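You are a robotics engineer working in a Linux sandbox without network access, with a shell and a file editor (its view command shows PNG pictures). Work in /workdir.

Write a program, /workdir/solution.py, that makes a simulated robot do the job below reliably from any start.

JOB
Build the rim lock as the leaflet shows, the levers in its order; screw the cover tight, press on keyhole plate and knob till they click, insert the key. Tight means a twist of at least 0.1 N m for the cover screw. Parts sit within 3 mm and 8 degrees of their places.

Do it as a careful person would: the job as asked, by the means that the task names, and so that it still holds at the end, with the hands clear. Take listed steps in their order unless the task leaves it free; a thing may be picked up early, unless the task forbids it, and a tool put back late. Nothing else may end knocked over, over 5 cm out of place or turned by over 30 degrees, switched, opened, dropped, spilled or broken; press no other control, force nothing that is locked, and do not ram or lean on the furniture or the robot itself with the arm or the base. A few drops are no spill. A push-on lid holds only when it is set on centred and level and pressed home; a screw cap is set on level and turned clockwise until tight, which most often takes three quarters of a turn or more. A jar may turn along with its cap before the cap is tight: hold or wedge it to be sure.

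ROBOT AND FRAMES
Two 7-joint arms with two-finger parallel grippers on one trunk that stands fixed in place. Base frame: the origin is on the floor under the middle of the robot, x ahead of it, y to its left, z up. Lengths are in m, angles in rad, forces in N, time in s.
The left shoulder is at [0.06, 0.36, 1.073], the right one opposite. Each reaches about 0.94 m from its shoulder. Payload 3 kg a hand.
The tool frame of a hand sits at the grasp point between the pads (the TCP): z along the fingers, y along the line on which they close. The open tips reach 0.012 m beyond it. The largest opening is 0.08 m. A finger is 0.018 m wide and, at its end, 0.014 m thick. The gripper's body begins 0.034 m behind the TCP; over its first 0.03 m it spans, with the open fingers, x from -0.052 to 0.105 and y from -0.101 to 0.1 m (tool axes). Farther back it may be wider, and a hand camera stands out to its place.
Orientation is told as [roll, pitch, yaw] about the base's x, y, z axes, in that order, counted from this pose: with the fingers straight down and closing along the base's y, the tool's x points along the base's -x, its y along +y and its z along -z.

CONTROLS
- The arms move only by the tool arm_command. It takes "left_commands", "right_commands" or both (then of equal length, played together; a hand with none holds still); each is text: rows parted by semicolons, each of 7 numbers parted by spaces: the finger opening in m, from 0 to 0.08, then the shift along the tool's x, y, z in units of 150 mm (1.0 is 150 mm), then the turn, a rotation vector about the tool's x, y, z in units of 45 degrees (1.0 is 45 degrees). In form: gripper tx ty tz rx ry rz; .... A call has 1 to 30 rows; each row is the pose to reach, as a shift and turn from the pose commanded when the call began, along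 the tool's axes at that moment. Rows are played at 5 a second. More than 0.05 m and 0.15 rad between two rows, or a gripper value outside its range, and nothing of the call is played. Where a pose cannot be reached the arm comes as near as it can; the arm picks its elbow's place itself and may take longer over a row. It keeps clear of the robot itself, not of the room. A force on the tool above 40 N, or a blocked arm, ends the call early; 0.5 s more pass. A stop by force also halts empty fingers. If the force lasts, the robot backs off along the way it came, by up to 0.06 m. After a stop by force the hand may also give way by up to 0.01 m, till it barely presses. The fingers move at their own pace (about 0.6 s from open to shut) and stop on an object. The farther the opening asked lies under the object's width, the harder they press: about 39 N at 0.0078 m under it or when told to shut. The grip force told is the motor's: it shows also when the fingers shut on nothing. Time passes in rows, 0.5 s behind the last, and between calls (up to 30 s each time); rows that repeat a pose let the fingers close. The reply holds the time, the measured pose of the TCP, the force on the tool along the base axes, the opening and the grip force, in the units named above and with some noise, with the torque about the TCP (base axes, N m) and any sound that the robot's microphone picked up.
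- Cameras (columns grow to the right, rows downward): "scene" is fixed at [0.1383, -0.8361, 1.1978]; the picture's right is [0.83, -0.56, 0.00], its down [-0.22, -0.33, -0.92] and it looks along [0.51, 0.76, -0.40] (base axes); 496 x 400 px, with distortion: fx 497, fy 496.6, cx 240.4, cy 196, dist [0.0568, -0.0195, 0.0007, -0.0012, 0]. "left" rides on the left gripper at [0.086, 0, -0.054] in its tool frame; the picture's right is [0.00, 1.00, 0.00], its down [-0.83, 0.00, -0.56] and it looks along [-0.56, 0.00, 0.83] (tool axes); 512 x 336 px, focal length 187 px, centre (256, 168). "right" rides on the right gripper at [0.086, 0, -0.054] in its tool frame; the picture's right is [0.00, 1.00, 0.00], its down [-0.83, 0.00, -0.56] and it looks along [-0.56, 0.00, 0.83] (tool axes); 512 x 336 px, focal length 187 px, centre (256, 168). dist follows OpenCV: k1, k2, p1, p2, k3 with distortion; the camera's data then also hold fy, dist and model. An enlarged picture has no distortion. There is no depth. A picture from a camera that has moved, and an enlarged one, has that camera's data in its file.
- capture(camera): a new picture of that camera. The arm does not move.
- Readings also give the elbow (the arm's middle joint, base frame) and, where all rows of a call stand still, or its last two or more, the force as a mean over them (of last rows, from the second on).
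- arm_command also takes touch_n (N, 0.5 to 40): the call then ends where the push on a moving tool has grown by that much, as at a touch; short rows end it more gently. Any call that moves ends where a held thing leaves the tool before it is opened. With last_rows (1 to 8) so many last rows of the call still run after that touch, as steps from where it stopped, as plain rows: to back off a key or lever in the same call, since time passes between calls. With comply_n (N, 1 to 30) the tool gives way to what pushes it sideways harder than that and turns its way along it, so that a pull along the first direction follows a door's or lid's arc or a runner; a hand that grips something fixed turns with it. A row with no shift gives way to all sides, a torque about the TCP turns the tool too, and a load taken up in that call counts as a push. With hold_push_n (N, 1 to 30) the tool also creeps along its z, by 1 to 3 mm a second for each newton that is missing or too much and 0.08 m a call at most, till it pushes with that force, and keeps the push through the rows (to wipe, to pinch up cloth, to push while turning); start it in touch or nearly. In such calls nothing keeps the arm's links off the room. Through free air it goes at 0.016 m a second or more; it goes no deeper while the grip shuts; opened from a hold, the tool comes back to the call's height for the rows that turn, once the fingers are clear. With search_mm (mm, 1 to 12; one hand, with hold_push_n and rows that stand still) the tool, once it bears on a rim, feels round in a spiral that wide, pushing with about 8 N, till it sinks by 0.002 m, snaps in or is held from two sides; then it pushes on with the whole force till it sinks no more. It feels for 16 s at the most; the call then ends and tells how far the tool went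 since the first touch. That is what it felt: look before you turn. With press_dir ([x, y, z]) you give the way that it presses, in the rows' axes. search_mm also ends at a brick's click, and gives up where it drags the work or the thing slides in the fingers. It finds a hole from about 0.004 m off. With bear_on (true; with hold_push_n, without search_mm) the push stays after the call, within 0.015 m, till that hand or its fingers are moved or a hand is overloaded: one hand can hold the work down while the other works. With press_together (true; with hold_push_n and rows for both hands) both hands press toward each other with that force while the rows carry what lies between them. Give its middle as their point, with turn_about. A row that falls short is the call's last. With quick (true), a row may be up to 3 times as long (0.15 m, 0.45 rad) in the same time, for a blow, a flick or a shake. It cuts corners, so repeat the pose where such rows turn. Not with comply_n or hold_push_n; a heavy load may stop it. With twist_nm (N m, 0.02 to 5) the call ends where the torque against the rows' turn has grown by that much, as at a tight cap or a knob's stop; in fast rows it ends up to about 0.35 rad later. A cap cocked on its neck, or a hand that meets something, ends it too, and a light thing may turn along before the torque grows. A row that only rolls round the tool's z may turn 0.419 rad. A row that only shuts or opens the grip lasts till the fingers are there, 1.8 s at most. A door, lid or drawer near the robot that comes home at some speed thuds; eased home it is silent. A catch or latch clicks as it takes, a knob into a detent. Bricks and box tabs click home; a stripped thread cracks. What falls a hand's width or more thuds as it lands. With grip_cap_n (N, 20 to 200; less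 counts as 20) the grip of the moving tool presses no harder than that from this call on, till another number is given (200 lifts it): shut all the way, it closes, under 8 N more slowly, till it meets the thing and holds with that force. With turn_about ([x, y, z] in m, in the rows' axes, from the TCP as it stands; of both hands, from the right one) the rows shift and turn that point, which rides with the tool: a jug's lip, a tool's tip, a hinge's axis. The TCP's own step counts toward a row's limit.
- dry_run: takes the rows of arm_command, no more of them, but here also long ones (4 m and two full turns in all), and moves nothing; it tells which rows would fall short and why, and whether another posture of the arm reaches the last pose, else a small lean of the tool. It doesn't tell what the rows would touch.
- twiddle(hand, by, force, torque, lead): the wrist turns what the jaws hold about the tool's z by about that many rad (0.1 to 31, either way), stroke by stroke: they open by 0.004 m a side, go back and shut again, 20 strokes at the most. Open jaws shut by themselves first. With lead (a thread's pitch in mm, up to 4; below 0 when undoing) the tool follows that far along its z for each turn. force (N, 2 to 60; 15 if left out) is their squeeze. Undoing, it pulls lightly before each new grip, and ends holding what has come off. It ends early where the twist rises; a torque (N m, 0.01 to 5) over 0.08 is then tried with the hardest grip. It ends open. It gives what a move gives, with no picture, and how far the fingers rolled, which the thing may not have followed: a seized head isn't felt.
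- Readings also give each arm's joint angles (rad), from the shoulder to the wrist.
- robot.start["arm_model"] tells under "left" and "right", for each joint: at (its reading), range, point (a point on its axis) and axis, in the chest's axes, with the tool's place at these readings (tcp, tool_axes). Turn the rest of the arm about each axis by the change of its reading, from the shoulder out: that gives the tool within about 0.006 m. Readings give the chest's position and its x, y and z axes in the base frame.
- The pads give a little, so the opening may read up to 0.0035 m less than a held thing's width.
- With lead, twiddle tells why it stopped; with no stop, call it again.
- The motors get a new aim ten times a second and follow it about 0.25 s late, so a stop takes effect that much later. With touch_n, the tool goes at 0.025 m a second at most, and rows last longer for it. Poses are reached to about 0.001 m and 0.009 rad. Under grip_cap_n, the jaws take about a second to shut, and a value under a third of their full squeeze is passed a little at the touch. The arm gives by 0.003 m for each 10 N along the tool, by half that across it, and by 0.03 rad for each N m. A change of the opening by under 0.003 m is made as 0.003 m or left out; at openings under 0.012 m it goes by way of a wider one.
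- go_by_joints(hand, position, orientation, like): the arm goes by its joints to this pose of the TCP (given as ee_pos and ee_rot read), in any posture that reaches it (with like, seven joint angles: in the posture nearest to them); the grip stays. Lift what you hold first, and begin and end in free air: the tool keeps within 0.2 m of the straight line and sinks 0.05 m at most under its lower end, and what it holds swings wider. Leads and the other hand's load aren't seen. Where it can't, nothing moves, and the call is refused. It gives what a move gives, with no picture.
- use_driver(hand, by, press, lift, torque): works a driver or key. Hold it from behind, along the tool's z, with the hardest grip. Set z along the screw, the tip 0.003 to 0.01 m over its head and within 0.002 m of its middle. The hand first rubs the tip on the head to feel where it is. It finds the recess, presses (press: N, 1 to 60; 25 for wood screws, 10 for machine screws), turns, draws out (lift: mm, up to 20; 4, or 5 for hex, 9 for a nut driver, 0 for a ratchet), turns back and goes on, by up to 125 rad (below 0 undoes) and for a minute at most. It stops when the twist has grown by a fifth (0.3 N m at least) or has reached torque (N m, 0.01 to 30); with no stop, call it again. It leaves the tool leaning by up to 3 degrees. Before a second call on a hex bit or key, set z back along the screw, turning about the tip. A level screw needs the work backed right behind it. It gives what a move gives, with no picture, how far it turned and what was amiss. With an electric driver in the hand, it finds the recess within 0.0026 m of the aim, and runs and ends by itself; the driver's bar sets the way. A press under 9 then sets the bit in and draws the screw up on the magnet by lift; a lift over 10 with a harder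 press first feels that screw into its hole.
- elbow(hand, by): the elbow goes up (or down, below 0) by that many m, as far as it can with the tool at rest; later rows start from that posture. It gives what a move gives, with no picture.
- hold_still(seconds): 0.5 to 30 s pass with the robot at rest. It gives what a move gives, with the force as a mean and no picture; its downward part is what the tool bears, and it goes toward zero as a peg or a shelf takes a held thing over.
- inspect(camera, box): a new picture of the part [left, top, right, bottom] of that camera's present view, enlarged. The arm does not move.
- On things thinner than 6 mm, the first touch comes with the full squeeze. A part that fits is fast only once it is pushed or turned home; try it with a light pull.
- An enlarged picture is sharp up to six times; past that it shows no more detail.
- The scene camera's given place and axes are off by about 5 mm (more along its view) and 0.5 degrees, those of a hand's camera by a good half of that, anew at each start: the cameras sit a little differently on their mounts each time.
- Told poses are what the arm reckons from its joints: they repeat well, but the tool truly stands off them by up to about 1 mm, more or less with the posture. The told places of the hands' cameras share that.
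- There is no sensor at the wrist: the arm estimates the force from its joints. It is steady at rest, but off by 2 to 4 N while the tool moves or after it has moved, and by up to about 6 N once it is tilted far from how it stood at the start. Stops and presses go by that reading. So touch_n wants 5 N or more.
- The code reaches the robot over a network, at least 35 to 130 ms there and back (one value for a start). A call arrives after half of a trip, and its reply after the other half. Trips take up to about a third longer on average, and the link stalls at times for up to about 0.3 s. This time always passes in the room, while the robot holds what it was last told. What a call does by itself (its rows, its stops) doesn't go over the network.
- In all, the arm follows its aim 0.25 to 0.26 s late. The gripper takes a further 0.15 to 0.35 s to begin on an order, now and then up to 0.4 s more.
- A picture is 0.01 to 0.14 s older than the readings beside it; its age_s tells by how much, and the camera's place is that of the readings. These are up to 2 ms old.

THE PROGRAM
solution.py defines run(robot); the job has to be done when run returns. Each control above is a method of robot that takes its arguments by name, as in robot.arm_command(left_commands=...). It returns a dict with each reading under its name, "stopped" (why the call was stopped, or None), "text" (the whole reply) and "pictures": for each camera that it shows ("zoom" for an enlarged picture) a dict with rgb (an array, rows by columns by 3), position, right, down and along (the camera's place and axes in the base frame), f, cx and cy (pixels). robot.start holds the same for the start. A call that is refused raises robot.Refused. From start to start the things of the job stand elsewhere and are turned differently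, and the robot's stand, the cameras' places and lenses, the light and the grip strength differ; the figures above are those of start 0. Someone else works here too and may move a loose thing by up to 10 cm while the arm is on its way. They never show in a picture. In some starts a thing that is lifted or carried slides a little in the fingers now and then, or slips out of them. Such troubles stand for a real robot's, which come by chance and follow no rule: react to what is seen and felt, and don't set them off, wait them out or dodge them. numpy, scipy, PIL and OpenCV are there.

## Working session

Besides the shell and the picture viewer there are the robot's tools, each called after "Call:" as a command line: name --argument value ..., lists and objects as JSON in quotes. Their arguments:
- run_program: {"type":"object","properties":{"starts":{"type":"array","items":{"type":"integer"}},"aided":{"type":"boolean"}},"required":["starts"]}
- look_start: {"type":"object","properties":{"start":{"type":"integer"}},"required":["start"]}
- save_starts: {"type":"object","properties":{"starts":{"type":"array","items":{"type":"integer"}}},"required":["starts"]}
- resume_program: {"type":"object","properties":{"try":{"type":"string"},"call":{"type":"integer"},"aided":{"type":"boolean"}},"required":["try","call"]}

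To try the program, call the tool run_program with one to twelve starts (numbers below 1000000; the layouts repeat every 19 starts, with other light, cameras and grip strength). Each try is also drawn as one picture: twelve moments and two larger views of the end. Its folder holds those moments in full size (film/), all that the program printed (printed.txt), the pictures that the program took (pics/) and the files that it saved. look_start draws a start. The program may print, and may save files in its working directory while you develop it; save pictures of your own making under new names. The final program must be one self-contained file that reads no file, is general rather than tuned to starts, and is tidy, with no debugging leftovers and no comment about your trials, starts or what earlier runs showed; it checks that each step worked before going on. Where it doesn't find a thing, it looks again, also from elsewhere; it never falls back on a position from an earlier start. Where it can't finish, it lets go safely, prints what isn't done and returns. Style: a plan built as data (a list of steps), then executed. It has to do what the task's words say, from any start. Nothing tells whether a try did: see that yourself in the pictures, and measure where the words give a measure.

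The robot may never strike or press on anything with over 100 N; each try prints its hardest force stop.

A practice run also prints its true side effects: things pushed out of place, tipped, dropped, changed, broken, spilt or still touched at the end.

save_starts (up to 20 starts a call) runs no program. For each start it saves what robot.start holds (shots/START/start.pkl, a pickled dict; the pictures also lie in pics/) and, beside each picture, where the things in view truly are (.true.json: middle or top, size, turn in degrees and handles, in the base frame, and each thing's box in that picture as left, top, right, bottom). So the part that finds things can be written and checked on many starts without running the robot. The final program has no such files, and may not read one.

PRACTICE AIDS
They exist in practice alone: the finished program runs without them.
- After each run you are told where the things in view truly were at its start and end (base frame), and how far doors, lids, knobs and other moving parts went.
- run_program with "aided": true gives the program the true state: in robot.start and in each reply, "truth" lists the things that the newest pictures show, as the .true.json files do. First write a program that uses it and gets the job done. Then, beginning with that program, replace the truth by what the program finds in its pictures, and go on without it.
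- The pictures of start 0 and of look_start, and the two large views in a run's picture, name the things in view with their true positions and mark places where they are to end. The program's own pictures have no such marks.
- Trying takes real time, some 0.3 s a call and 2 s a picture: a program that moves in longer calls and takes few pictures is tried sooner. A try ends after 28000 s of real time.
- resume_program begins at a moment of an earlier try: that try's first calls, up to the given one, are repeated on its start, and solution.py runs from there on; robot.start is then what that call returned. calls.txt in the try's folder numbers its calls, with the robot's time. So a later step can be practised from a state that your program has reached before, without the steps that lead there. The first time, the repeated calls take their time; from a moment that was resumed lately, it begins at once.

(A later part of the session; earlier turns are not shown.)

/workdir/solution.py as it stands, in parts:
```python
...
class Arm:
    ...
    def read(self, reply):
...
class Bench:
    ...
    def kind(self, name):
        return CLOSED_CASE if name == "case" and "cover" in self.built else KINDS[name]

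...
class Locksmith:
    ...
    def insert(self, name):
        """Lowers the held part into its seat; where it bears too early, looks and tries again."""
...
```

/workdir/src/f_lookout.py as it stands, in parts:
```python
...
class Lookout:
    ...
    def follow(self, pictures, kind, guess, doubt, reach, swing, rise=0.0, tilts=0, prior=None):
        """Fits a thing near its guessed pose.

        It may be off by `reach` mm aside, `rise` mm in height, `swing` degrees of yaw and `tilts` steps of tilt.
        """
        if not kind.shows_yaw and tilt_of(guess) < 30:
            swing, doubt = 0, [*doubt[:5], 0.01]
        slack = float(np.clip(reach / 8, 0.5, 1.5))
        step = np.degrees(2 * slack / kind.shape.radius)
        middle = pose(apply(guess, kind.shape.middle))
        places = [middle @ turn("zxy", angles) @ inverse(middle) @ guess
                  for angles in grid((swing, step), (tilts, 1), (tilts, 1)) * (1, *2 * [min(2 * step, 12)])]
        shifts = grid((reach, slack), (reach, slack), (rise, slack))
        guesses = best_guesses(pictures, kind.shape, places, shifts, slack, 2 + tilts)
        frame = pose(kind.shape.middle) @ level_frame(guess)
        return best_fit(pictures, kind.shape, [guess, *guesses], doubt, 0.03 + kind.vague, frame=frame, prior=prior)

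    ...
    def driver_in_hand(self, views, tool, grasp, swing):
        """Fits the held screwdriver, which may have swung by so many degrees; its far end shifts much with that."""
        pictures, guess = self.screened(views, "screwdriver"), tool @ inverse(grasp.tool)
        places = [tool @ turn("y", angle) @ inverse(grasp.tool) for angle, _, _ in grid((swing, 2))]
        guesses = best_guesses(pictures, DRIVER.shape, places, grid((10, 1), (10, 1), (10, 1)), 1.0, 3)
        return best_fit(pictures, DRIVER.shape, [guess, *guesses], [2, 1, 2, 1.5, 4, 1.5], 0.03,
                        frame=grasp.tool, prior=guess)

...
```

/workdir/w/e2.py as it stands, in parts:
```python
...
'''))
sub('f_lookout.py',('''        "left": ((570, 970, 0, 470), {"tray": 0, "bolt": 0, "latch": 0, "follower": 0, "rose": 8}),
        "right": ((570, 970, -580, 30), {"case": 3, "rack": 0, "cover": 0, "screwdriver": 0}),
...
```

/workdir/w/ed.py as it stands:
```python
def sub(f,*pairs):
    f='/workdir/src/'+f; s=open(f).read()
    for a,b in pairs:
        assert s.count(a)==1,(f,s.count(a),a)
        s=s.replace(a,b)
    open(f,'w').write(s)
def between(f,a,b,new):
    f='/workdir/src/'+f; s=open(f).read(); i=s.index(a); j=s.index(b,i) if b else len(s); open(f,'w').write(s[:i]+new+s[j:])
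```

```bash
cd /workdir && sed -n 310,335p src/g_locksmith.py && cat src/e_bench.py && grep -n "def best_fit" -A45 src/c_vision.py
```

```text
                return Planner(self.bench, name).hand_over(arm, self.right, self.bench.pose(name),
                                                           self.target_of(name), rest)

            if tilt_of(rest) < 135 and choose():
                self.park(self.other(arm))
                self.take(arm, name, choose)
                self.lay_down(self.grasp.target, 8)
                if not is_toppled(rest):
                    self.bench.loose[name] = self.grasp.target @ inverse(rest)
                return True
        return False

    def fetch(self, name):
        """Gets a part into the right hand, by way of a free place on the table where that is plainer."""
        def direct(source):
            return next(Planner(self.bench, name).grasps(self.right, source, self.target_of(name)), None)

        kind, plainest = KINDS[name], direct(None)
        if plainest is None:
            self.draw_near("case")
            raise Setback(f"no way to put the {name} in its place", "case")
        if self.bench.carrier_of(name) == "rack" and direct(self.bench.pose(name)) is None:
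            self.draw_near("rack")
        for _ in range(4):
            toppled = is_toppled(self.bench.pose(name))
            grasp = None if toppled and kind.stands else direct(self.bench.pose(name))
from d_arm import *

# ----------------------------------------------------------------------------
# What is known of the things on the bench, and which grasps that leaves
# ----------------------------------------------------------------------------


class Setback(Exception):
    """Something did not go as planned; the step starts again, after a search for what is `missing`."""

    def __init__(self, reason, missing=None):
        super().__init__(reason)
        self.missing = missing


class Relief:
    """A height map of the table and the bodies on it, each widened by the margin, or narrowed."""

    CORNER, EXTENT, STEP = np.array([450.0, -750.0]), np.array([750.0, 1500.0]), 0.05

    def __init__(self, bodies, margin):
        self.cell = max(0.2, margin / 4)
        self.heights = np.zeros((self.EXTENT / self.cell).astype(int), np.uint16)
        brush = 1 + int(2 * margin / self.cell)
        solids = [apply(place, solid) for shape, place in bodies for solid in shape.volumes]
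        for solid in sorted(solids, key=lambda corners: corners[:, 2].max()):
            outline = cv2.convexHull(np.ascontiguousarray(self.cells(solid)[:, ::-1]))
            top = int(max(solid[:, 2].max() - TABLE, 0) / self.STEP)
            cv2.fillConvexPoly(self.heights, outline, top)
            cv2.polylines(self.heights, [outline], True, top, max(brush, 1))
        if margin < 0:
            self.heights = cv2.erode(self.heights, np.ones((-brush, -brush), np.uint8))

    def cells(self, points):
        return np.rint((points[..., :2] - self.CORNER) / self.cell).astype(np.int32)

    def clearance(self, points):
        """How far the points could sink before one of them touches."""
        cells = np.clip(self.cells(points), 0, np.array(self.heights.shape) - 1)
        return (points[..., 2] - TABLE - self.STEP * self.heights[cells[..., 0], cells[..., 1]]).min(-1)

    def settled(self, shape, place, way=(0, 0, 1)):
        """The pose moved along the way till the shape rests on what is under it; None if it can't lie there."""
        gaps = self.clearance(apply(place, shape.points)[:, None, None] + at_height(arc(0, 0, 1, count=4), 0)[:, None])
        gaps = gaps.max(1)
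        near = gaps[gaps > -5]
        if len(near) < 0.7 * len(gaps) or near.min() > 6:
            return None
        return pose(-near.min() * np.divide(way, way[2])) @ place


@dataclass
class Grasp:
    """`tool` is the tool's pose in the part's frame; the part goes from `source` to `target`."""
    grip: Grip
    tool: np.ndarray
    source: np.ndarray
    target: np.ndarray
    opening: float

    def lean(self):
        return tilt_of(self.tool @ DOWN)

    def is_under(self, tool):
        """Whether a hand in this pose is turned about as the grasp needs it."""
        return np.abs(to_vector(inverse(tool) @ self.source @ self.tool)[3:]).max() < 0.2


class Bench:
    """`loose` holds poses in the base frame, `built` the poses of fitted parts in the case."""

    def __init__(self):
        self.loose, self.built = {}, {}

    def pose(self, name):
        return self.loose["case"] @ self.built[name] if name in self.built else self.loose[name]

    def kind(self, name):
        return CLOSED_CASE if name == "case" and "cover" in self.built else KINDS[name]

    def carrier_of(self, name):
        """The rack, the tray or the case, if this thing rests on one of them."""
        if name in self.built:
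            return "case"
        middle = apply(self.loose[name], KINDS[name].shape.middle)
        for carrier in ("rack", "tray"):
            if carrier in self.loose and 5 < self.loose[name][2, 3] - TABLE < 18:
                below = apply(inverse(self.loose[carrier]), [middle]) * (1, 1, 0) + (0, 0, 1)
                if KINDS[carrier].shape.contains(below)[0]:
                    return carrier
        return None

    def load_of(self, name):
        """The things that ride on this one."""
        return [part for part in (*self.loose, *self.built) if self.carrier_of(part) == name]

    def put(self, name, place):
        """Notes a thing's new pose; what rides on it goes along."""
        for part in set(self.load_of(name)) & set(self.loose):
            self.loose[part] = place @ inverse(self.loose[name]) @ self.loose[part]
        self.loose[name] = place

    def bodies(self, *without):
        return [(KINDS[name].shape, self.pose(name))
                for name in (*self.loose, *self.built) if name not in without]

    def ground_of(self, name):
        """The relief of all that this thing might lie on."""
        return Relief(self.bodies(name, *self.load_of(name)), 0.0)


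class Planner:
    """Finds grasps of one part that the arms reach and the other things leave room for."""

    FRONT, MIDDLE = 575.0, flat(680, 20, TABLE)
    RELEASE = 2.4
    ROOMY, TIGHT, BRUSHING = 1.5, 0.0, -1.0
    COSTS = {ROOMY: 0, TIGHT: 10, BRUSHING: 100}

    def __init__(self, bench, name):
        self.bench, self.name = bench, name
        self.kind, others = KINDS[name], bench.bodies(name)
        self.relief = lru_cache(maxsize=None)(lambda margin: Relief(others, margin))

    def has_room(self, arm, tool, openings, margin):
        """Whether the hand can come straight down to this pose."""
        least = 0.2 if margin > 0 else -0.6
        return (arm.reaches(tool) and arm.reaches(lifted(tool, 60))
                and all(self.relief(margin).clearance(apply(tool, finger_points(opening))) > least
                        for opening in openings)
                and self.relief(3.0).clearance(apply(tool, PALM_SKIN)) > 2.5)

    def easiest(self, arm, place, tool, openings, margin):
        """Among the part's alike poses, the handiest that leaves the hand room."""
        places = sorted(self.kind.alike(place), key=lambda alike: arm.strain(alike @ tool))
        return next((alike for alike in places if self.has_room(arm, alike @ tool, openings, margin)), None)

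    def holds(self, arm, place, grips):
        """The ways to hold the part as (grip, tool pose, margin), the plainest first."""
        ranked = []
        for rank, grip in enumerate(grips):
            for flip, lean in product((0, 180), grip.leans):
                tool = grip.tool(flip, lean)
                strain = min(arm.strain(alike @ tool) for alike in self.kind.alike(place)[::3])
                cost = 8 * rank / max(len(grips) - 1, 1) + max(lean, -2.5 * lean) + strain / 15
                ranked += [(cost + extra, grip, tool, margin) for margin, extra in self.COSTS.items()]
        return [row[1:] for row in sorted(ranked, key=lambda row: row[0])]

    def grasps(self, arm, source, target, grips=None):
        """The grasps with which this arm can take the part from source to target; None is anywhere."""
        if grips is None:
            grips = self.kind.grips if source is None else self.kind.grips_at(source)
        place = next(place for place in (target, source, self.MIDDLE) if place is not None)
        for grip, tool, margin in self.holds(arm, place, grips):
            end = None
            if target is not None:
                end = self.easiest(arm, target, tool, [grip.width, grip.width + self.RELEASE], margin)
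                if end is None:
                    continue
            if source is None:
                yield Grasp(grip, tool, None, end, grip.width + 12)
                continue
            for gap in (12, 7, 4) if margin > 0 else (7, 4, self.RELEASE):
                start = self.easiest(arm, source, tool, [grip.width, grip.width + gap], margin)
                if start is not None:
                    yield Grasp(grip, tool, start, end, grip.width + gap)
                    break

    def suits(self, grasp, rest):
        """Whether a hand that holds the part so could leave it on a bare table in this resting pose."""
        if tilt_of(rest @ grasp.tool @ DOWN) > 37:
            return False
        fingers, palm = (apply(grasp.tool, points) for points in (finger_points(grasp.grip.width + 3), PALM_SKIN))
        return (apply(rest, fingers)[:, 2].min() > 0.3 and apply(rest, palm)[:, 2].min() > 2.6
                and not self.kind.shape.hides(fingers, 1e4 * rest[2, :3]).any())

    def free_place(self, rest, *holds):
        """A pose on the bare table with much room round it, which is good for each (arm, grasp) of the holds."""
        relief, shape = self.relief(3.0), self.kind.shape
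        room = relief.cell * cv2.distanceTransform((relief.heights == 0).astype(np.uint8), cv2.DIST_L2, 3)
        outline, shifts = shape.points[::1 + len(shape.points) // 80], grid((100, 10), (200, 10))
        moves, ranked = np.array([pose(move) for move in shifts]), []
        for yaw in range(-180, 180, 15):
            place = self.MIDDLE @ turn("z", yaw) @ shift(*-apply(rest, shape.middle)[:2]) @ rest
            points = apply(place, outline) + shifts[:, None]
            cells = relief.cells(points)
            gaps = np.minimum(room[cells[..., 0], cells[..., 1]], points[..., 0] - self.FRONT).min(1)
            good = np.flatnonzero(gaps > 3)
            for arm, grasp in holds:
                good = good[arm.stretch(moves[good] @ place @ grasp.tool) < arm.LONGEST]
                good = good[relief.clearance(apply(place @ grasp.tool, PALM_SKIN[::16]) + shifts[good, None]) > 2.5]
            merits = np.minimum(gaps, 30) - 0.05 * np.linalg.norm(shifts, axis=1) - 0.03 * abs(wrap(yaw + 90))
            ranked += [(merits[i], moves[i] @ place) for i in good[np.argsort(-merits[good])[:15]]]
        for _, place in sorted(ranked, key=lambda row: -row[0]):
            places = [self.easiest(arm, place, grasp.tool, [grasp.grip.width + 12], self.ROOMY) for arm, grasp in holds]
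            if all(place is not None for place in places):
                return places[0]
        return None

    def suited(self, arm, source, target, lying, rests):
        """Grasps on the part as it is `lying` that suit the resting poses: a few for each way the pads face."""
        faced = Counter()
        for grasp in chain(*(self.grasps(arm, source, target, self.kind.grips_at(lying, spare))
                             for spare in (False, True))):
            facing = tuple(np.rint(grasp.tool[:3, 1]))
            if faced[facing] < 2 and all(self.suits(grasp, rest) for rest in rests):
                faced[facing] += 1
                yield grasp

    def hand_over(self, giver, taker, source, target, rest):
        """A grasp with which one arm lays the part in a resting pose where the other can take it further.

        That is to the target; a part that can stand is only stood upright if it rests on its side.
        """
        if not is_toppled(rest):
            taking = (replace(grasp, tool=inverse(rest) @ grasp.tool) for grasp in self.grasps(taker, None, target)
                      if self.kind.stands and self.suits(grasp, pose()))
        elif self.kind.stands:
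            taking = self.suited(taker, None, None, rest, [rest, self.kind.righted(rest)])
        else:
            taking = self.suited(taker, None, target, rest, [rest])
        taking = list(islice(taking, 2))
        rests = [self.kind.grounded(source), rest] if is_toppled(source) else [rest]
        for grasp in self.suited(giver, source, None, source, rests) if taking else ():
            for other in taking:
                grasp.target = self.free_place(rest, (giver, grasp), (taker, other))
                if grasp.target is not None:
                    return grasp
        return None

    def slide(self, arm, distance):
        """A grasp that slides the thing toward the arm, by as much of the distance as there is room for."""
        source = self.bench.pose(self.name)
        relief = Relief(self.bench.bodies(self.name, *self.bench.load_of(self.name)), 4.0)
        toward = pose(unit((arm.shoulder - apply(source, self.kind.shape.middle)) * (1, 1, 0)))
        moves = sorted(product(np.arange(distance, 0, -4.0), (0, 12, -12, 25, -25, 45, -45)),
                       key=lambda move: -move[0] * np.cos(np.radians(move[1])))
        grasps = list(islice(self.grasps(arm, source, None, self.kind.handles), 12))
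        for (length, angle), grasp in product(moves, grasps):
            points = apply(source, np.vstack([self.kind.shape.points + (0, 0, 1.5),
                                              apply(grasp.tool, finger_points(grasp.opening)[::4])]))
            move = length * (turn("z", angle) @ toward)[:3, 3]
            if all(relief.clearance(points + share * move) > 0 for share in (1, 0.75, 0.5, 0.25)):
                grasp.target = pose(move) @ source
                return grasp
        return None
207:def best_fit(pictures, shape, guesses, doubt, favour=0.0, **options):
208-    """The best of the fits from these guesses; another has to beat the first one's score by `favour`."""
209-    fits = [refine(pictures, shape, guess, doubt, **options) for guess in guesses]
210-    return max(fits, key=lambda fit: fit.score + favour * (fit is fits[0]))
211-
212-
213-def search(picture, kind, area, heights, rests=(np.eye(4),), count=6):
214-    """Fits of a kind of thing anywhere in an area (x0, x1, y0, y1), the best first."""
215-    shape = kind.shape
216-    slack = float(np.clip(shape.radius / 14, 1.5, 6))
217-    step = np.degrees(2 * slack / shape.radius)
218-    cells = np.maximum(np.round(np.diff(area)[::2] / max(170, 2.5 * shape.radius)), 1).astype(int)
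219-    reach = np.diff(area)[::2] / cells / 2
220-    shifts = grid((reach[0] + slack, 1.5 * slack), (reach[1] + slack, 1.5 * slack))
221-    places = []
222-    for rest in rests:
223-        period = kind.period if tilt_of(rest) % 180 < 1 else 360
224-        yaws = np.linspace(0, period, int(period / step) + 1, endpoint=False)
225-        centred = shift(*-apply(rest, shape.middle)[:2]) @ rest
226-        places += [flat(area[0] + (2 * i + 1) * reach[0], area[2] + (2 * j + 1) * reach[1], z, yaw) @ centred
227-                   for i in range(cells[0]) for j in range(cells[1]) for z in heights for yaw in yaws]
228-    reaches = (2 * slack, 1.5 * slack, slack, 1.2, 0.8, 0.6)
229-    fits = [refine([picture], shape, guess, [10, 10, 0.5, 0.2, 0.2, 10], reaches, frame=level_frame(guess))
230-            for guess in best_guesses([picture], shape, places, shifts, slack, count)]
231-    return sorted(fits, key=lambda fit: -fit.score)
232-
233-
234-def level_frame(place):
235-    """The base's axes, told in the frame of a thing at this pose."""
236-    return pose(rotation=place[:3, :3].T)
```

```bash
cd /workdir && python3 - <<'E'
import sys; sys.path.insert(0,'w')
from ed import *
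sub('f_lookout.py',("[guess, *guesses], doubt, 0.03 + kind.vague, frame=frame, prior=prior)","[guess, *guesses], doubt, favour=0.03 + kind.vague, frame=frame,\n                        prior=prior)"),
 ("[2, 1, 2, 1.5, 4, 1.5], 0.03,\n","[2, 1, 2, 1.5, 4, 1.5], favour=0.03,\n"))
E
python3 dev.py 21 skip=4-14 && python3 -c "import ast;ast.parse(open('solution.py').read())"
```

```text
2351 lines
```

Call:
run_program --starts '[20,21,27,29]'

```text
start 20: the program ran to its end; ended at 815 s after 303 calls; force stops 1, the hardest at 40 N; side effects: none; picture: runs/037_start20/film.png
truly, at the start (base frame, m): rim lock case middle [0.776, -0.053, 0.758], turned -98.0 degrees; dead bolt middle [0.883, 0.146, 0.75], turned -90.0 degrees; red lever middle [0.692, 0.163, 0.757], turned -84.0 degrees; yellow lever middle [0.74, 0.272, 0.757], turned -84.0 degrees; green lever middle [0.635, 0.157, 0.757], turned -84.0 degrees; blue lever middle [0.682, 0.267, 0.757], turned -84.0 degrees; white lever middle [0.75, 0.169, 0.757], turned -84.0 degrees; bevelled latch middle [0.838, 0.286, 0.749], turned -107.0 degrees; brass follower middle [0.694, 0.355, 0.75], turned -78.0 degrees; copper link middle [0.796, -0.265, 0.758], turned -88.0 degrees; snib slide middle [0.841, -0.293, 0.758], turned -88.0 degrees; black lock cover middle [0.838, -0.444, 0.746], turned -75.0 degrees; square spindle middle [0.672, -0.234, 0.773], turned -88.0 degrees; brass rose middle [0.628, 0.261, 0.752], turned -84.0 degrees; long door key middle [0.677, -0.306, 0.786], turned -88.0 degrees; cover screw middle [0.612, -0.236, 0.756], turned -88.0 degrees
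truly, at the end (base frame, m): rim lock case middle [0.745, -0.066, 0.758], turned -98.0 degrees; dead bolt middle [0.883, 0.146, 0.75], turned -90.0 degrees; red lever middle [0.692, 0.163, 0.757], turned -84.0 degrees; yellow lever middle [0.74, 0.272, 0.757], turned -84.0 degrees; green lever middle [0.635, 0.157, 0.757], turned -84.0 degrees; blue lever middle [0.682, 0.267, 0.757], turned -84.0 degrees; white lever middle [0.75, 0.169, 0.757], turned -84.0 degrees; bevelled latch middle [0.838, 0.286, 0.749], turned -107.0 degrees; brass follower middle [0.694, 0.355, 0.75], turned -78.0 degrees; latch spring middle [0.839, -0.238, 0.759], turned -88.0 degrees; copper link middle [0.796, -0.265, 0.758], turned -88.0 degrees; snib slide middle [0.841, -0.293, 0.758], turned -88.0 degrees; black lock cover middle [0.745, -0.066, 0.773], turned -97.0 degrees; square spindle middle [0.673, -0.234, 0.773], turned -88.0 degrees; brass rose middle [0.628, 0.261, 0.752], turned -84.0 degrees; long door key middle [0.678, -0.307, 0.786], turned -88.0 degrees
tighten the first screw: the first screw is not tight yet
tighten the first screw: the first screw is not tight yet
tighten the first screw: the first screw is not tight yet
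tighten the second screw: the second screw is not tight yet
tighten the second screw: the second screw is not tight yet
tighten the second screw: the second screw is not tight yet
end 00:45 2421 s

start 21: the program ran to its end; ended at 949 s after 399 calls; force stops 0; side effects: none; picture: runs/037_start21/film.png
truly, at the start (base frame, m): rim lock case middle [0.799, -0.084, 0.758], turned -80.0 degrees; dead bolt middle [0.84, 0.127, 0.75], turned -102.0 degrees; red lever middle [0.673, 0.142, 0.757], turned -101.0 degrees; yellow lever middle [0.75, 0.233, 0.757], turned -101.0 degrees; green lever middle [0.616, 0.154, 0.757], turned -101.0 degrees; blue lever middle [0.694, 0.244, 0.757], turned -101.0 degrees; white lever middle [0.73, 0.131, 0.757], turned -101.0 degrees; bevelled latch middle [0.916, 0.222, 0.749], turned -80.0 degrees; brass follower middle [0.809, 0.383, 0.75], turned -62.0 degrees; latch spring middle [0.862, -0.264, 0.759], turned -92.0 degrees; copper link middle [0.817, -0.288, 0.758], turned -92.0 degrees; snib slide middle [0.86, -0.32, 0.758], turned -92.0 degrees; black lock cover middle [0.691, -0.456, 0.746], turned -102.0 degrees; square spindle middle [0.696, -0.248, 0.773], turned -92.0 degrees; brass rose middle [0.641, 0.255, 0.752], turned -101.0 degrees; long door key middle [0.696, -0.32, 0.786], turned -92.0 degrees
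truly, at the end (base frame, m): rim lock case middle [0.757, -0.1, 0.758], turned -80.0 degrees; dead bolt middle [0.84, 0.127, 0.75], turned -102.0 degrees; red lever middle [0.673, 0.142, 0.757], turned -101.0 degrees; yellow lever middle [0.75, 0.233, 0.757], turned -101.0 degrees; green lever middle [0.616, 0.154, 0.757], turned -101.0 degrees; blue lever middle [0.694, 0.244, 0.757], turned -101.0 degrees; white lever middle [0.73, 0.131, 0.757], turned -101.0 degrees; bevelled latch middle [0.916, 0.222, 0.749], turned -80.0 degrees; brass follower middle [0.809, 0.383, 0.75], turned -62.0 degrees; latch spring middle [0.835, -0.267, 0.759], turned -92.0 degrees; copper link middle [0.79, -0.291, 0.758], turned -92.0 degrees; snib slide middle [0.833, -0.323, 0.758], turned -92.0 degrees; black lock cover middle [0.758, -0.1, 0.773], turned -80.0 degrees; square spindle middle [0.669, -0.251, 0.773], turned -92.0 degrees; brass rose middle [0.641, 0.255, 0.752], turned -101.0 degrees; long door key middle [0.669, -0.324, 0.786], turned -92.0 degrees
tighten the first screw: the first screw is not tight yet
tighten the first screw: the first screw is not tight yet
tighten the first screw: the first screw is not tight yet
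tighten the first screw: the first screw is not tight yet
tighten the first screw: the first screw is not tight yet
tighten the second screw: the second screw is not tight yet
tighten the second screw: the second screw is not tight yet
tighten the second screw: the second screw is not tight yet
end 00:50 2722 s

start 27: the program ran to its end; ended at 297 s after 261 calls; force stops 0; side effects: none; picture: runs/037_start27/film.png
truly, at the start (base frame, m): rim lock case middle [0.799, -0.078, 0.758], turned -91.0 degrees; dead bolt middle [0.876, 0.116, 0.75], turned -90.0 degrees; red lever middle [0.677, 0.131, 0.757], turned -95.0 degrees; yellow lever middle [0.745, 0.229, 0.757], turned -95.0 degrees; green lever middle [0.619, 0.136, 0.757], turned -95.0 degrees; blue lever middle [0.687, 0.234, 0.757], turned -95.0 degrees; white lever middle [0.735, 0.125, 0.757], turned -95.0 degrees; bevelled latch middle [0.877, 0.299, 0.749], turned -77.0 degrees; brass follower middle [0.747, 0.37, 0.75], turned -110.0 degrees; latch spring middle [0.828, -0.243, 0.759], turned -87.0 degrees; copper link middle [0.786, -0.271, 0.758], turned -87.0 degrees; snib slide middle [0.831, -0.299, 0.758], turned -87.0 degrees; black lock cover middle [0.804, -0.483, 0.746], turned -72.0 degrees; square spindle middle [0.662, -0.242, 0.773], turned -87.0 degrees; brass rose middle [0.633, 0.239, 0.752], turned -95.0 degrees; long door key middle [0.668, -0.314, 0.786], turned -87.0 degrees
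truly, at the end (base frame, m): rim lock case middle [0.759, -0.094, 0.758], turned -91.0 degrees; dead bolt middle [0.876, 0.116, 0.75], turned -90.0 degrees; red lever middle [0.677, 0.131, 0.757], turned -95.0 degrees; yellow lever middle [0.745, 0.229, 0.757], turned -95.0 degrees; green lever middle [0.619, 0.136, 0.757], turned -95.0 degrees; blue lever middle [0.687, 0.234, 0.757], turned -95.0 degrees; white lever middle [0.735, 0.125, 0.757], turned -95.0 degrees; bevelled latch middle [0.877, 0.299, 0.749], turned -77.0 degrees; brass follower middle [0.747, 0.37, 0.75], turned -110.0 degrees; latch spring middle [0.829, -0.243, 0.759], turned -87.0 degrees; copper link middle [0.788, -0.272, 0.758], turned -87.0 degrees; snib slide middle [0.832, -0.303, 0.758], turned -79.0 degrees; black lock cover middle [0.814, -0.219, 0.773], turned -75.0 degrees; square spindle middle [0.662, -0.242, 0.773], turned -87.0 degrees; brass rose middle [0.633, 0.239, 0.752], turned -95.0 degrees; long door key middle [0.668, -0.314, 0.786], turned -87.0 degrees
fit the cover: the cover slipped out of the right hand
fit the cover: the cover was not found
fit the cover: the cover was not found
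fit the cover: the cover was not found
fit the cover: the cover was not found
fit the cover: the cover was not found
fit the cover: the cover was not found
fit the cover: the cover was not found
FAILED 15
fit the first screw: no way to put the first screw in its place
fit the first screw: the case was not found
fit the first screw: the case was not found
fit the first screw: the case was not found
fit the first screw: the case was not found
fit the first screw: the case was not found
fit the first screw: the case was not found
fit the first screw: the case was not found
FAILED 16
end 00:15 604 s

start 29: the program ran to its end; ended at 1017 s after 455 calls; force stops 1, the hardest at 40 N; side effects: none; picture: runs/037_start29/film.png
truly, at the start (base frame, m): rim lock case middle [0.813, -0.057, 0.758], turned -90.0 degrees; dead bolt middle [0.839, 0.141, 0.75], turned -93.0 degrees; red lever middle [0.69, 0.131, 0.757], turned -98.0 degrees; yellow lever middle [0.762, 0.227, 0.757], turned -98.0 degrees; green lever middle [0.633, 0.139, 0.757], turned -98.0 degrees; blue lever middle [0.704, 0.234, 0.757], turned -98.0 degrees; white lever middle [0.748, 0.124, 0.757], turned -98.0 degrees; bevelled latch middle [0.916, 0.245, 0.749], turned -66.0 degrees; brass follower middle [0.775, 0.375, 0.75], turned -105.0 degrees; latch spring middle [0.835, -0.247, 0.759], turned -88.0 degrees; copper link middle [0.792, -0.274, 0.758], turned -88.0 degrees; snib slide middle [0.836, -0.303, 0.758], turned -88.0 degrees; black lock cover middle [0.692, -0.464, 0.746], turned -117.0 degrees; square spindle middle [0.669, -0.242, 0.773], turned -88.0 degrees; brass rose middle [0.651, 0.241, 0.752], turned -98.0 degrees; long door key middle [0.673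, -0.314, 0.786], turned -88.0 degrees
truly, at the end (base frame, m): rim lock case middle [0.785, -0.087, 0.758], turned -88.0 degrees; dead bolt middle [0.839, 0.141, 0.75], turned -93.0 degrees; red lever middle [0.69, 0.131, 0.757], turned -98.0 degrees; yellow lever middle [0.762, 0.227, 0.757], turned -98.0 degrees; green lever middle [0.633, 0.139, 0.757], turned -98.0 degrees; blue lever middle [0.704, 0.234, 0.757], turned -98.0 degrees; white lever middle [0.748, 0.124, 0.757], turned -98.0 degrees; bevelled latch middle [0.916, 0.245, 0.749], turned -66.0 degrees; brass follower middle [0.775, 0.375, 0.75], turned -105.0 degrees; latch spring middle [0.835, -0.247, 0.759], turned -88.0 degrees; copper link middle [0.792, -0.274, 0.758], turned -88.0 degrees; snib slide middle [0.836, -0.303, 0.758], turned -88.0 degrees; black lock cover middle [0.785, -0.087, 0.773], turned -88.0 degrees; square spindle middle [0.669, -0.242, 0.773], turned -88.0 degrees; brass rose middle [0.651, 0.241, 0.752], turned -98.0 degrees; long door key middle [0.673, -0.314, 0.786], turned -88.0 degrees
tighten the first screw: no way to take the screwdriver
tighten the first screw: no way to take the screwdriver
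tighten the first screw: no way to take the screwdriver
tighten the first screw: no way to take the screwdriver
tighten the first screw: no way to take the screwdriver
tighten the first screw: no way to take the screwdriver
tighten the first screw: no way to take the screwdriver
tighten the first screw: no way to take the screwdriver
FAILED 18
tighten the second screw: the right arm was stopped on its way
tighten the second screw: the second screw is not tight yet
tighten the second screw: the second screw is not tight yet
tighten the second screw: the second screw is not tight yet
put the screwdriver back: the screwdriver slipped out of the right hand
end 00:46 2462 s
```

```bash
cd /workdir; cat w/lg.sh; for s in 20 21 29; do echo == $s; grep -E "^(STEP|DRIVER|TEXT|PRINT)" runs/037_start$s/log.txt | cut -c1-420 | sed -n '/STEP 18/,$p'; done
```

```text
#!/bin/bash
# usage: lg.sh try from_step [to_step]: compact log
awk -v a=$2 -v b=${3:-$2} '/^STEP/{on=($2>=a&&$2<=b)} on' /workdir/runs/$1*/log.txt | sed -E "s/arm_com //; s/ +/ /g; s/\[ /[/g; s/ \]/]/g; s/\{'touch_n': ([0-9]+)(.0)?\}/T\1/; s/stopped in row ([0-9]+) \((\w+) hand\): the force on the tool changed by as much as was asked[^|]*/TOUCH@\1/; s/rows=/r/" | sed -E "s/ (left|right)_mean force: \[[^]]*\]( \|)?//g" | sed -E "s/ ?stops so far: [0-9]+, the hardest at [0-9]+ N( \|)?//" | cut -c1-${W:-170}
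== 20
STEP 18 tighten the first screw real 421 cpu 29 {'arm_command': 329, 'inspect': 53, 'capture': 3}
DRIVER stopped= None {'t': 298.6, 'stops so far': '1, the hardest at 40 N', 'turned': 14.19} [0.06, -0.13, 0.0] [ -0.92  -0.11 -78.61] real 176
TEXT stops so far: 1, the hardest at 40 N | turned: 14.19
PRINT tighten the first screw: the first screw is not tight yet
DRIVER stopped= None {'t': 365.0, 'stops so far': '1, the hardest at 40 N', 'turned': 2.81} [0.15, -0.07, -0.06] [ -0.86   0.   -74.31] real 219
TEXT stops so far: 1, the hardest at 40 N | turned: 2.81
PRINT tighten the first screw: the first screw is not tight yet
DRIVER stopped= None {'t': 436.7, 'stops so far': '1, the hardest at 40 N', 'turned': 11.205} [0.2, -0.34, -0.05] [ -0.57   0.23 -71.91] real 251
TEXT stops so far: 1, the hardest at 40 N | turned: 11.205
PRINT tighten the first screw: the first screw is not tight yet
DRIVER stopped= the twist has grown {'t': 483.8, 'stops so far': '1, the hardest at 40 N', 'turned': 4.171} [-0.08, -0.12, -0.01] [ -0.8   -0.11 166.9 ] real 122
TEXT stops so far: 1, the hardest at 40 N | turned: 4.171 | stopped: the twist has grown
STEP 19 tighten the second screw real 1431 cpu 47 {'arm_command': 505, 'inspect': 99, 'capture': 3, 'hold_still': 2, 'use_driver': 770}
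DRIVER stopped= None {'t': 568.2, 'stops so far': '1, the hardest at 40 N', 'turned': 11.729} [0.37, -0.05, -0.01] [ -0.57  -0.23 -69.1 ] real 226
TEXT stops so far: 1, the hardest at 40 N | turned: 11.729
PRINT tighten the second screw: the second screw is not tight yet
DRIVER stopped= None {'t': 640.1, 'stops so far': '1, the hardest at 40 N', 'turned': 10.507} [0.1, -0.34, -0.09] [ -1.2   -0.17 -67.9 ] real 200
TEXT stops so far: 1, the hardest at 40 N | turned: 10.507
PRINT tighten the second screw: the second screw is not tight yet
DRIVER stopped= None {'t': 711.0, 'stops so far': '1, the hardest at 40 N', 'turned': 11.03} [0.41, 0.0, -0.05] [ -0.69   0.   -62.17] real 170
TEXT stops so far: 1, the hardest at 40 N | turned: 11.03
PRINT tighten the second screw: the second screw is not tight yet
DRIVER stopped= the twist has grown {'t': 760.8, 'stops so far': '1, the hardest at 40 N', 'turned': 5.184} [0.12, -0.06, -0.01] [-0.4  -0.29 88.24] real 123
TEXT stops so far: 1, the hardest at 40 N | turned: 5.184 | stopped: the twist has grown
STEP 20 put the screwdriver back real 2318 cpu 56 {'arm_command': 625, 'inspect': 138, 'capture': 3, 'hold_still': 2, 'use_driver': 1489}
== 21
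STEP 18 tighten the first screw real 574 cpu 35 {'arm_command': 465, 'inspect': 67, 'capture': 3}
DRIVER stopped= None {'t': 372.0, 'turned': 13.544} [-0.1, 0.02, -0.02] [ -0.63  -0.8  -73.91] real 220
TEXT turned: 13.544
PRINT tighten the first screw: the first screw is not tight yet
DRIVER stopped= None {'t': 441.2, 'turned': 2.985} [-0.04, 0.08, -0.03] [ -0.29  -0.92 -84.28] real 211
TEXT turned: 2.985
PRINT tighten the first screw: the first screw is not tight yet
DRIVER stopped= None {'t': 508.3, 'turned': 2.985} [-0.03, -0.06, 0.02] [ -0.69  -1.03 -84.28] real 214
TEXT turned: 2.985
PRINT tighten the first screw: the first screw is not tight yet
DRIVER stopped= None {'t': 574.7, 'turned': 2.985} [0.05, 0.1, 0.17] [ -0.52  -0.92 -84.22] real 228
TEXT turned: 2.985
PRINT tighten the first screw: the first screw is not tight yet
DRIVER stopped= the twist has grown {'t': 609.8, 'turned': 0.087} [-0.17, 0.23, -0.01] [-0.23 -1.32 77.01] real 74
TEXT turned: 0.087 | stopped: the twist has grown
PRINT tighten the first screw: the first screw is not tight yet
DRIVER stopped= the twist has grown {'t': 641.8, 'turned': 0.0} [-0.01, 0.18, -0.02] [  0.23  -0.97 157.22] real 47
TEXT turned: 0.0 | stopped: the twist has grown
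STEP 19 tighten the second screw real 1922 cpu 56 {'arm_command': 730, 'inspect': 132, 'capture': 3, 'hold_still': 2, 'use_driver': 994}
DRIVER stopped= None {'t': 727.5, 'turned': 11.1} [0.11, -0.07, 0.12] [ -0.4   -1.03 -66.69] real 174
TEXT turned: 11.1
PRINT tighten the second screw: the second screw is not tight yet
DRIVER stopped= None {'t': 793.2, 'turned': 12.654} [0.0, -0.13, 0.02] [ -0.17  -0.8  -65.09] real 159
TEXT turned: 12.654
PRINT tighten the second screw: the second screw is not tight yet
DRIVER stopped= None {'t': 857.4, 'turned': 12.846} [0.0, 0.01, -0.02] [ -0.29  -0.69 -67.9 ] real 154
TEXT turned: 12.846
PRINT tighten the second screw: the second screw is not tight yet
DRIVER stopped= the twist has grown {'t': 893.8, 'turned': 0.087} [-0.2, 0.05, 0.07] [ 0.17 -1.72 91.73] real 62
TEXT turned: 0.087 | stopped: the twist has grown
STEP 20 put the screwdriver back real 2638 cpu 67 {'arm_command': 848, 'inspect': 173, 'capture': 3, 'hold_still': 2, 'use_driver': 1542}
== 29
STEP 18 tighten the first screw real 417 cpu 39 {'arm_command': 320, 'inspect': 49, 'capture': 3}
PRINT tighten the first screw: no way to take the screwdriver
PRINT tighten the first screw: no way to take the screwdriver
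PRINT tighten the first screw: no way to take the screwdriver
PRINT tighten the first screw: no way to take the screwdriver
PRINT tighten the first screw: no way to take the screwdriver
PRINT tighten the first screw: no way to take the screwdriver
PRINT tighten the first screw: no way to take the screwdriver
PRINT tighten the first screw: no way to take the screwdriver
PRINT FAILED 18
STEP 19 tighten the second screw real 1068 cpu 149 {'arm_command': 756, 'inspect': 135, 'capture': 19}
PRINT tighten the second screw: the right arm was stopped on its way
DRIVER stopped= None {'t': 739.3, 'stops so far': '1, the hardest at 40 N', 'turned': 10.053} [-0.23, 0.22, 0.01] [ -1.2   -0.52 -75.92] real 249
TEXT stops so far: 1, the hardest at 40 N | turned: 10.053
PRINT tighten the second screw: the second screw is not tight yet
DRIVER stopped= None {'t': 803.2, 'stops so far': '1, the hardest at 40 N', 'turned': 2.985} [-0.24, 0.1, 0.03] [ -1.32  -0.63 -85.08] real 217
TEXT stops so far: 1, the hardest at 40 N | turned: 2.985
PRINT tighten the second screw: the second screw is not tight yet
DRIVER stopped= None {'t': 868.4, 'stops so far': '1, the hardest at 40 N', 'turned': 7.749} [-0.33, 0.03, -0.1] [ -0.97  -0.4  -76.09] real 207
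TEXT stops so far: 1, the hardest at 40 N | turned: 7.749
PRINT tighten the second screw: the second screw is not tight yet
DRIVER stopped= the twist has grown {'t': 934.3, 'stops so far': '1, the hardest at 40 N', 'turned': 2.81} [-0.19, 0.2, 0.0] [ -0.69   0.   -84.22] real 208
TEXT stops so far: 1, the hardest at 40 N | turned: 2.81 | stopped: the twist has grown
STEP 20 put the screwdriver back real 2327 cpu 178 {'arm_command': 1060, 'inspect': 179, 'capture': 19, 'hold_still': 2, 'use_driver': 881}
PRINT put the screwdriver back: the screwdriver slipped out of the right hand
```

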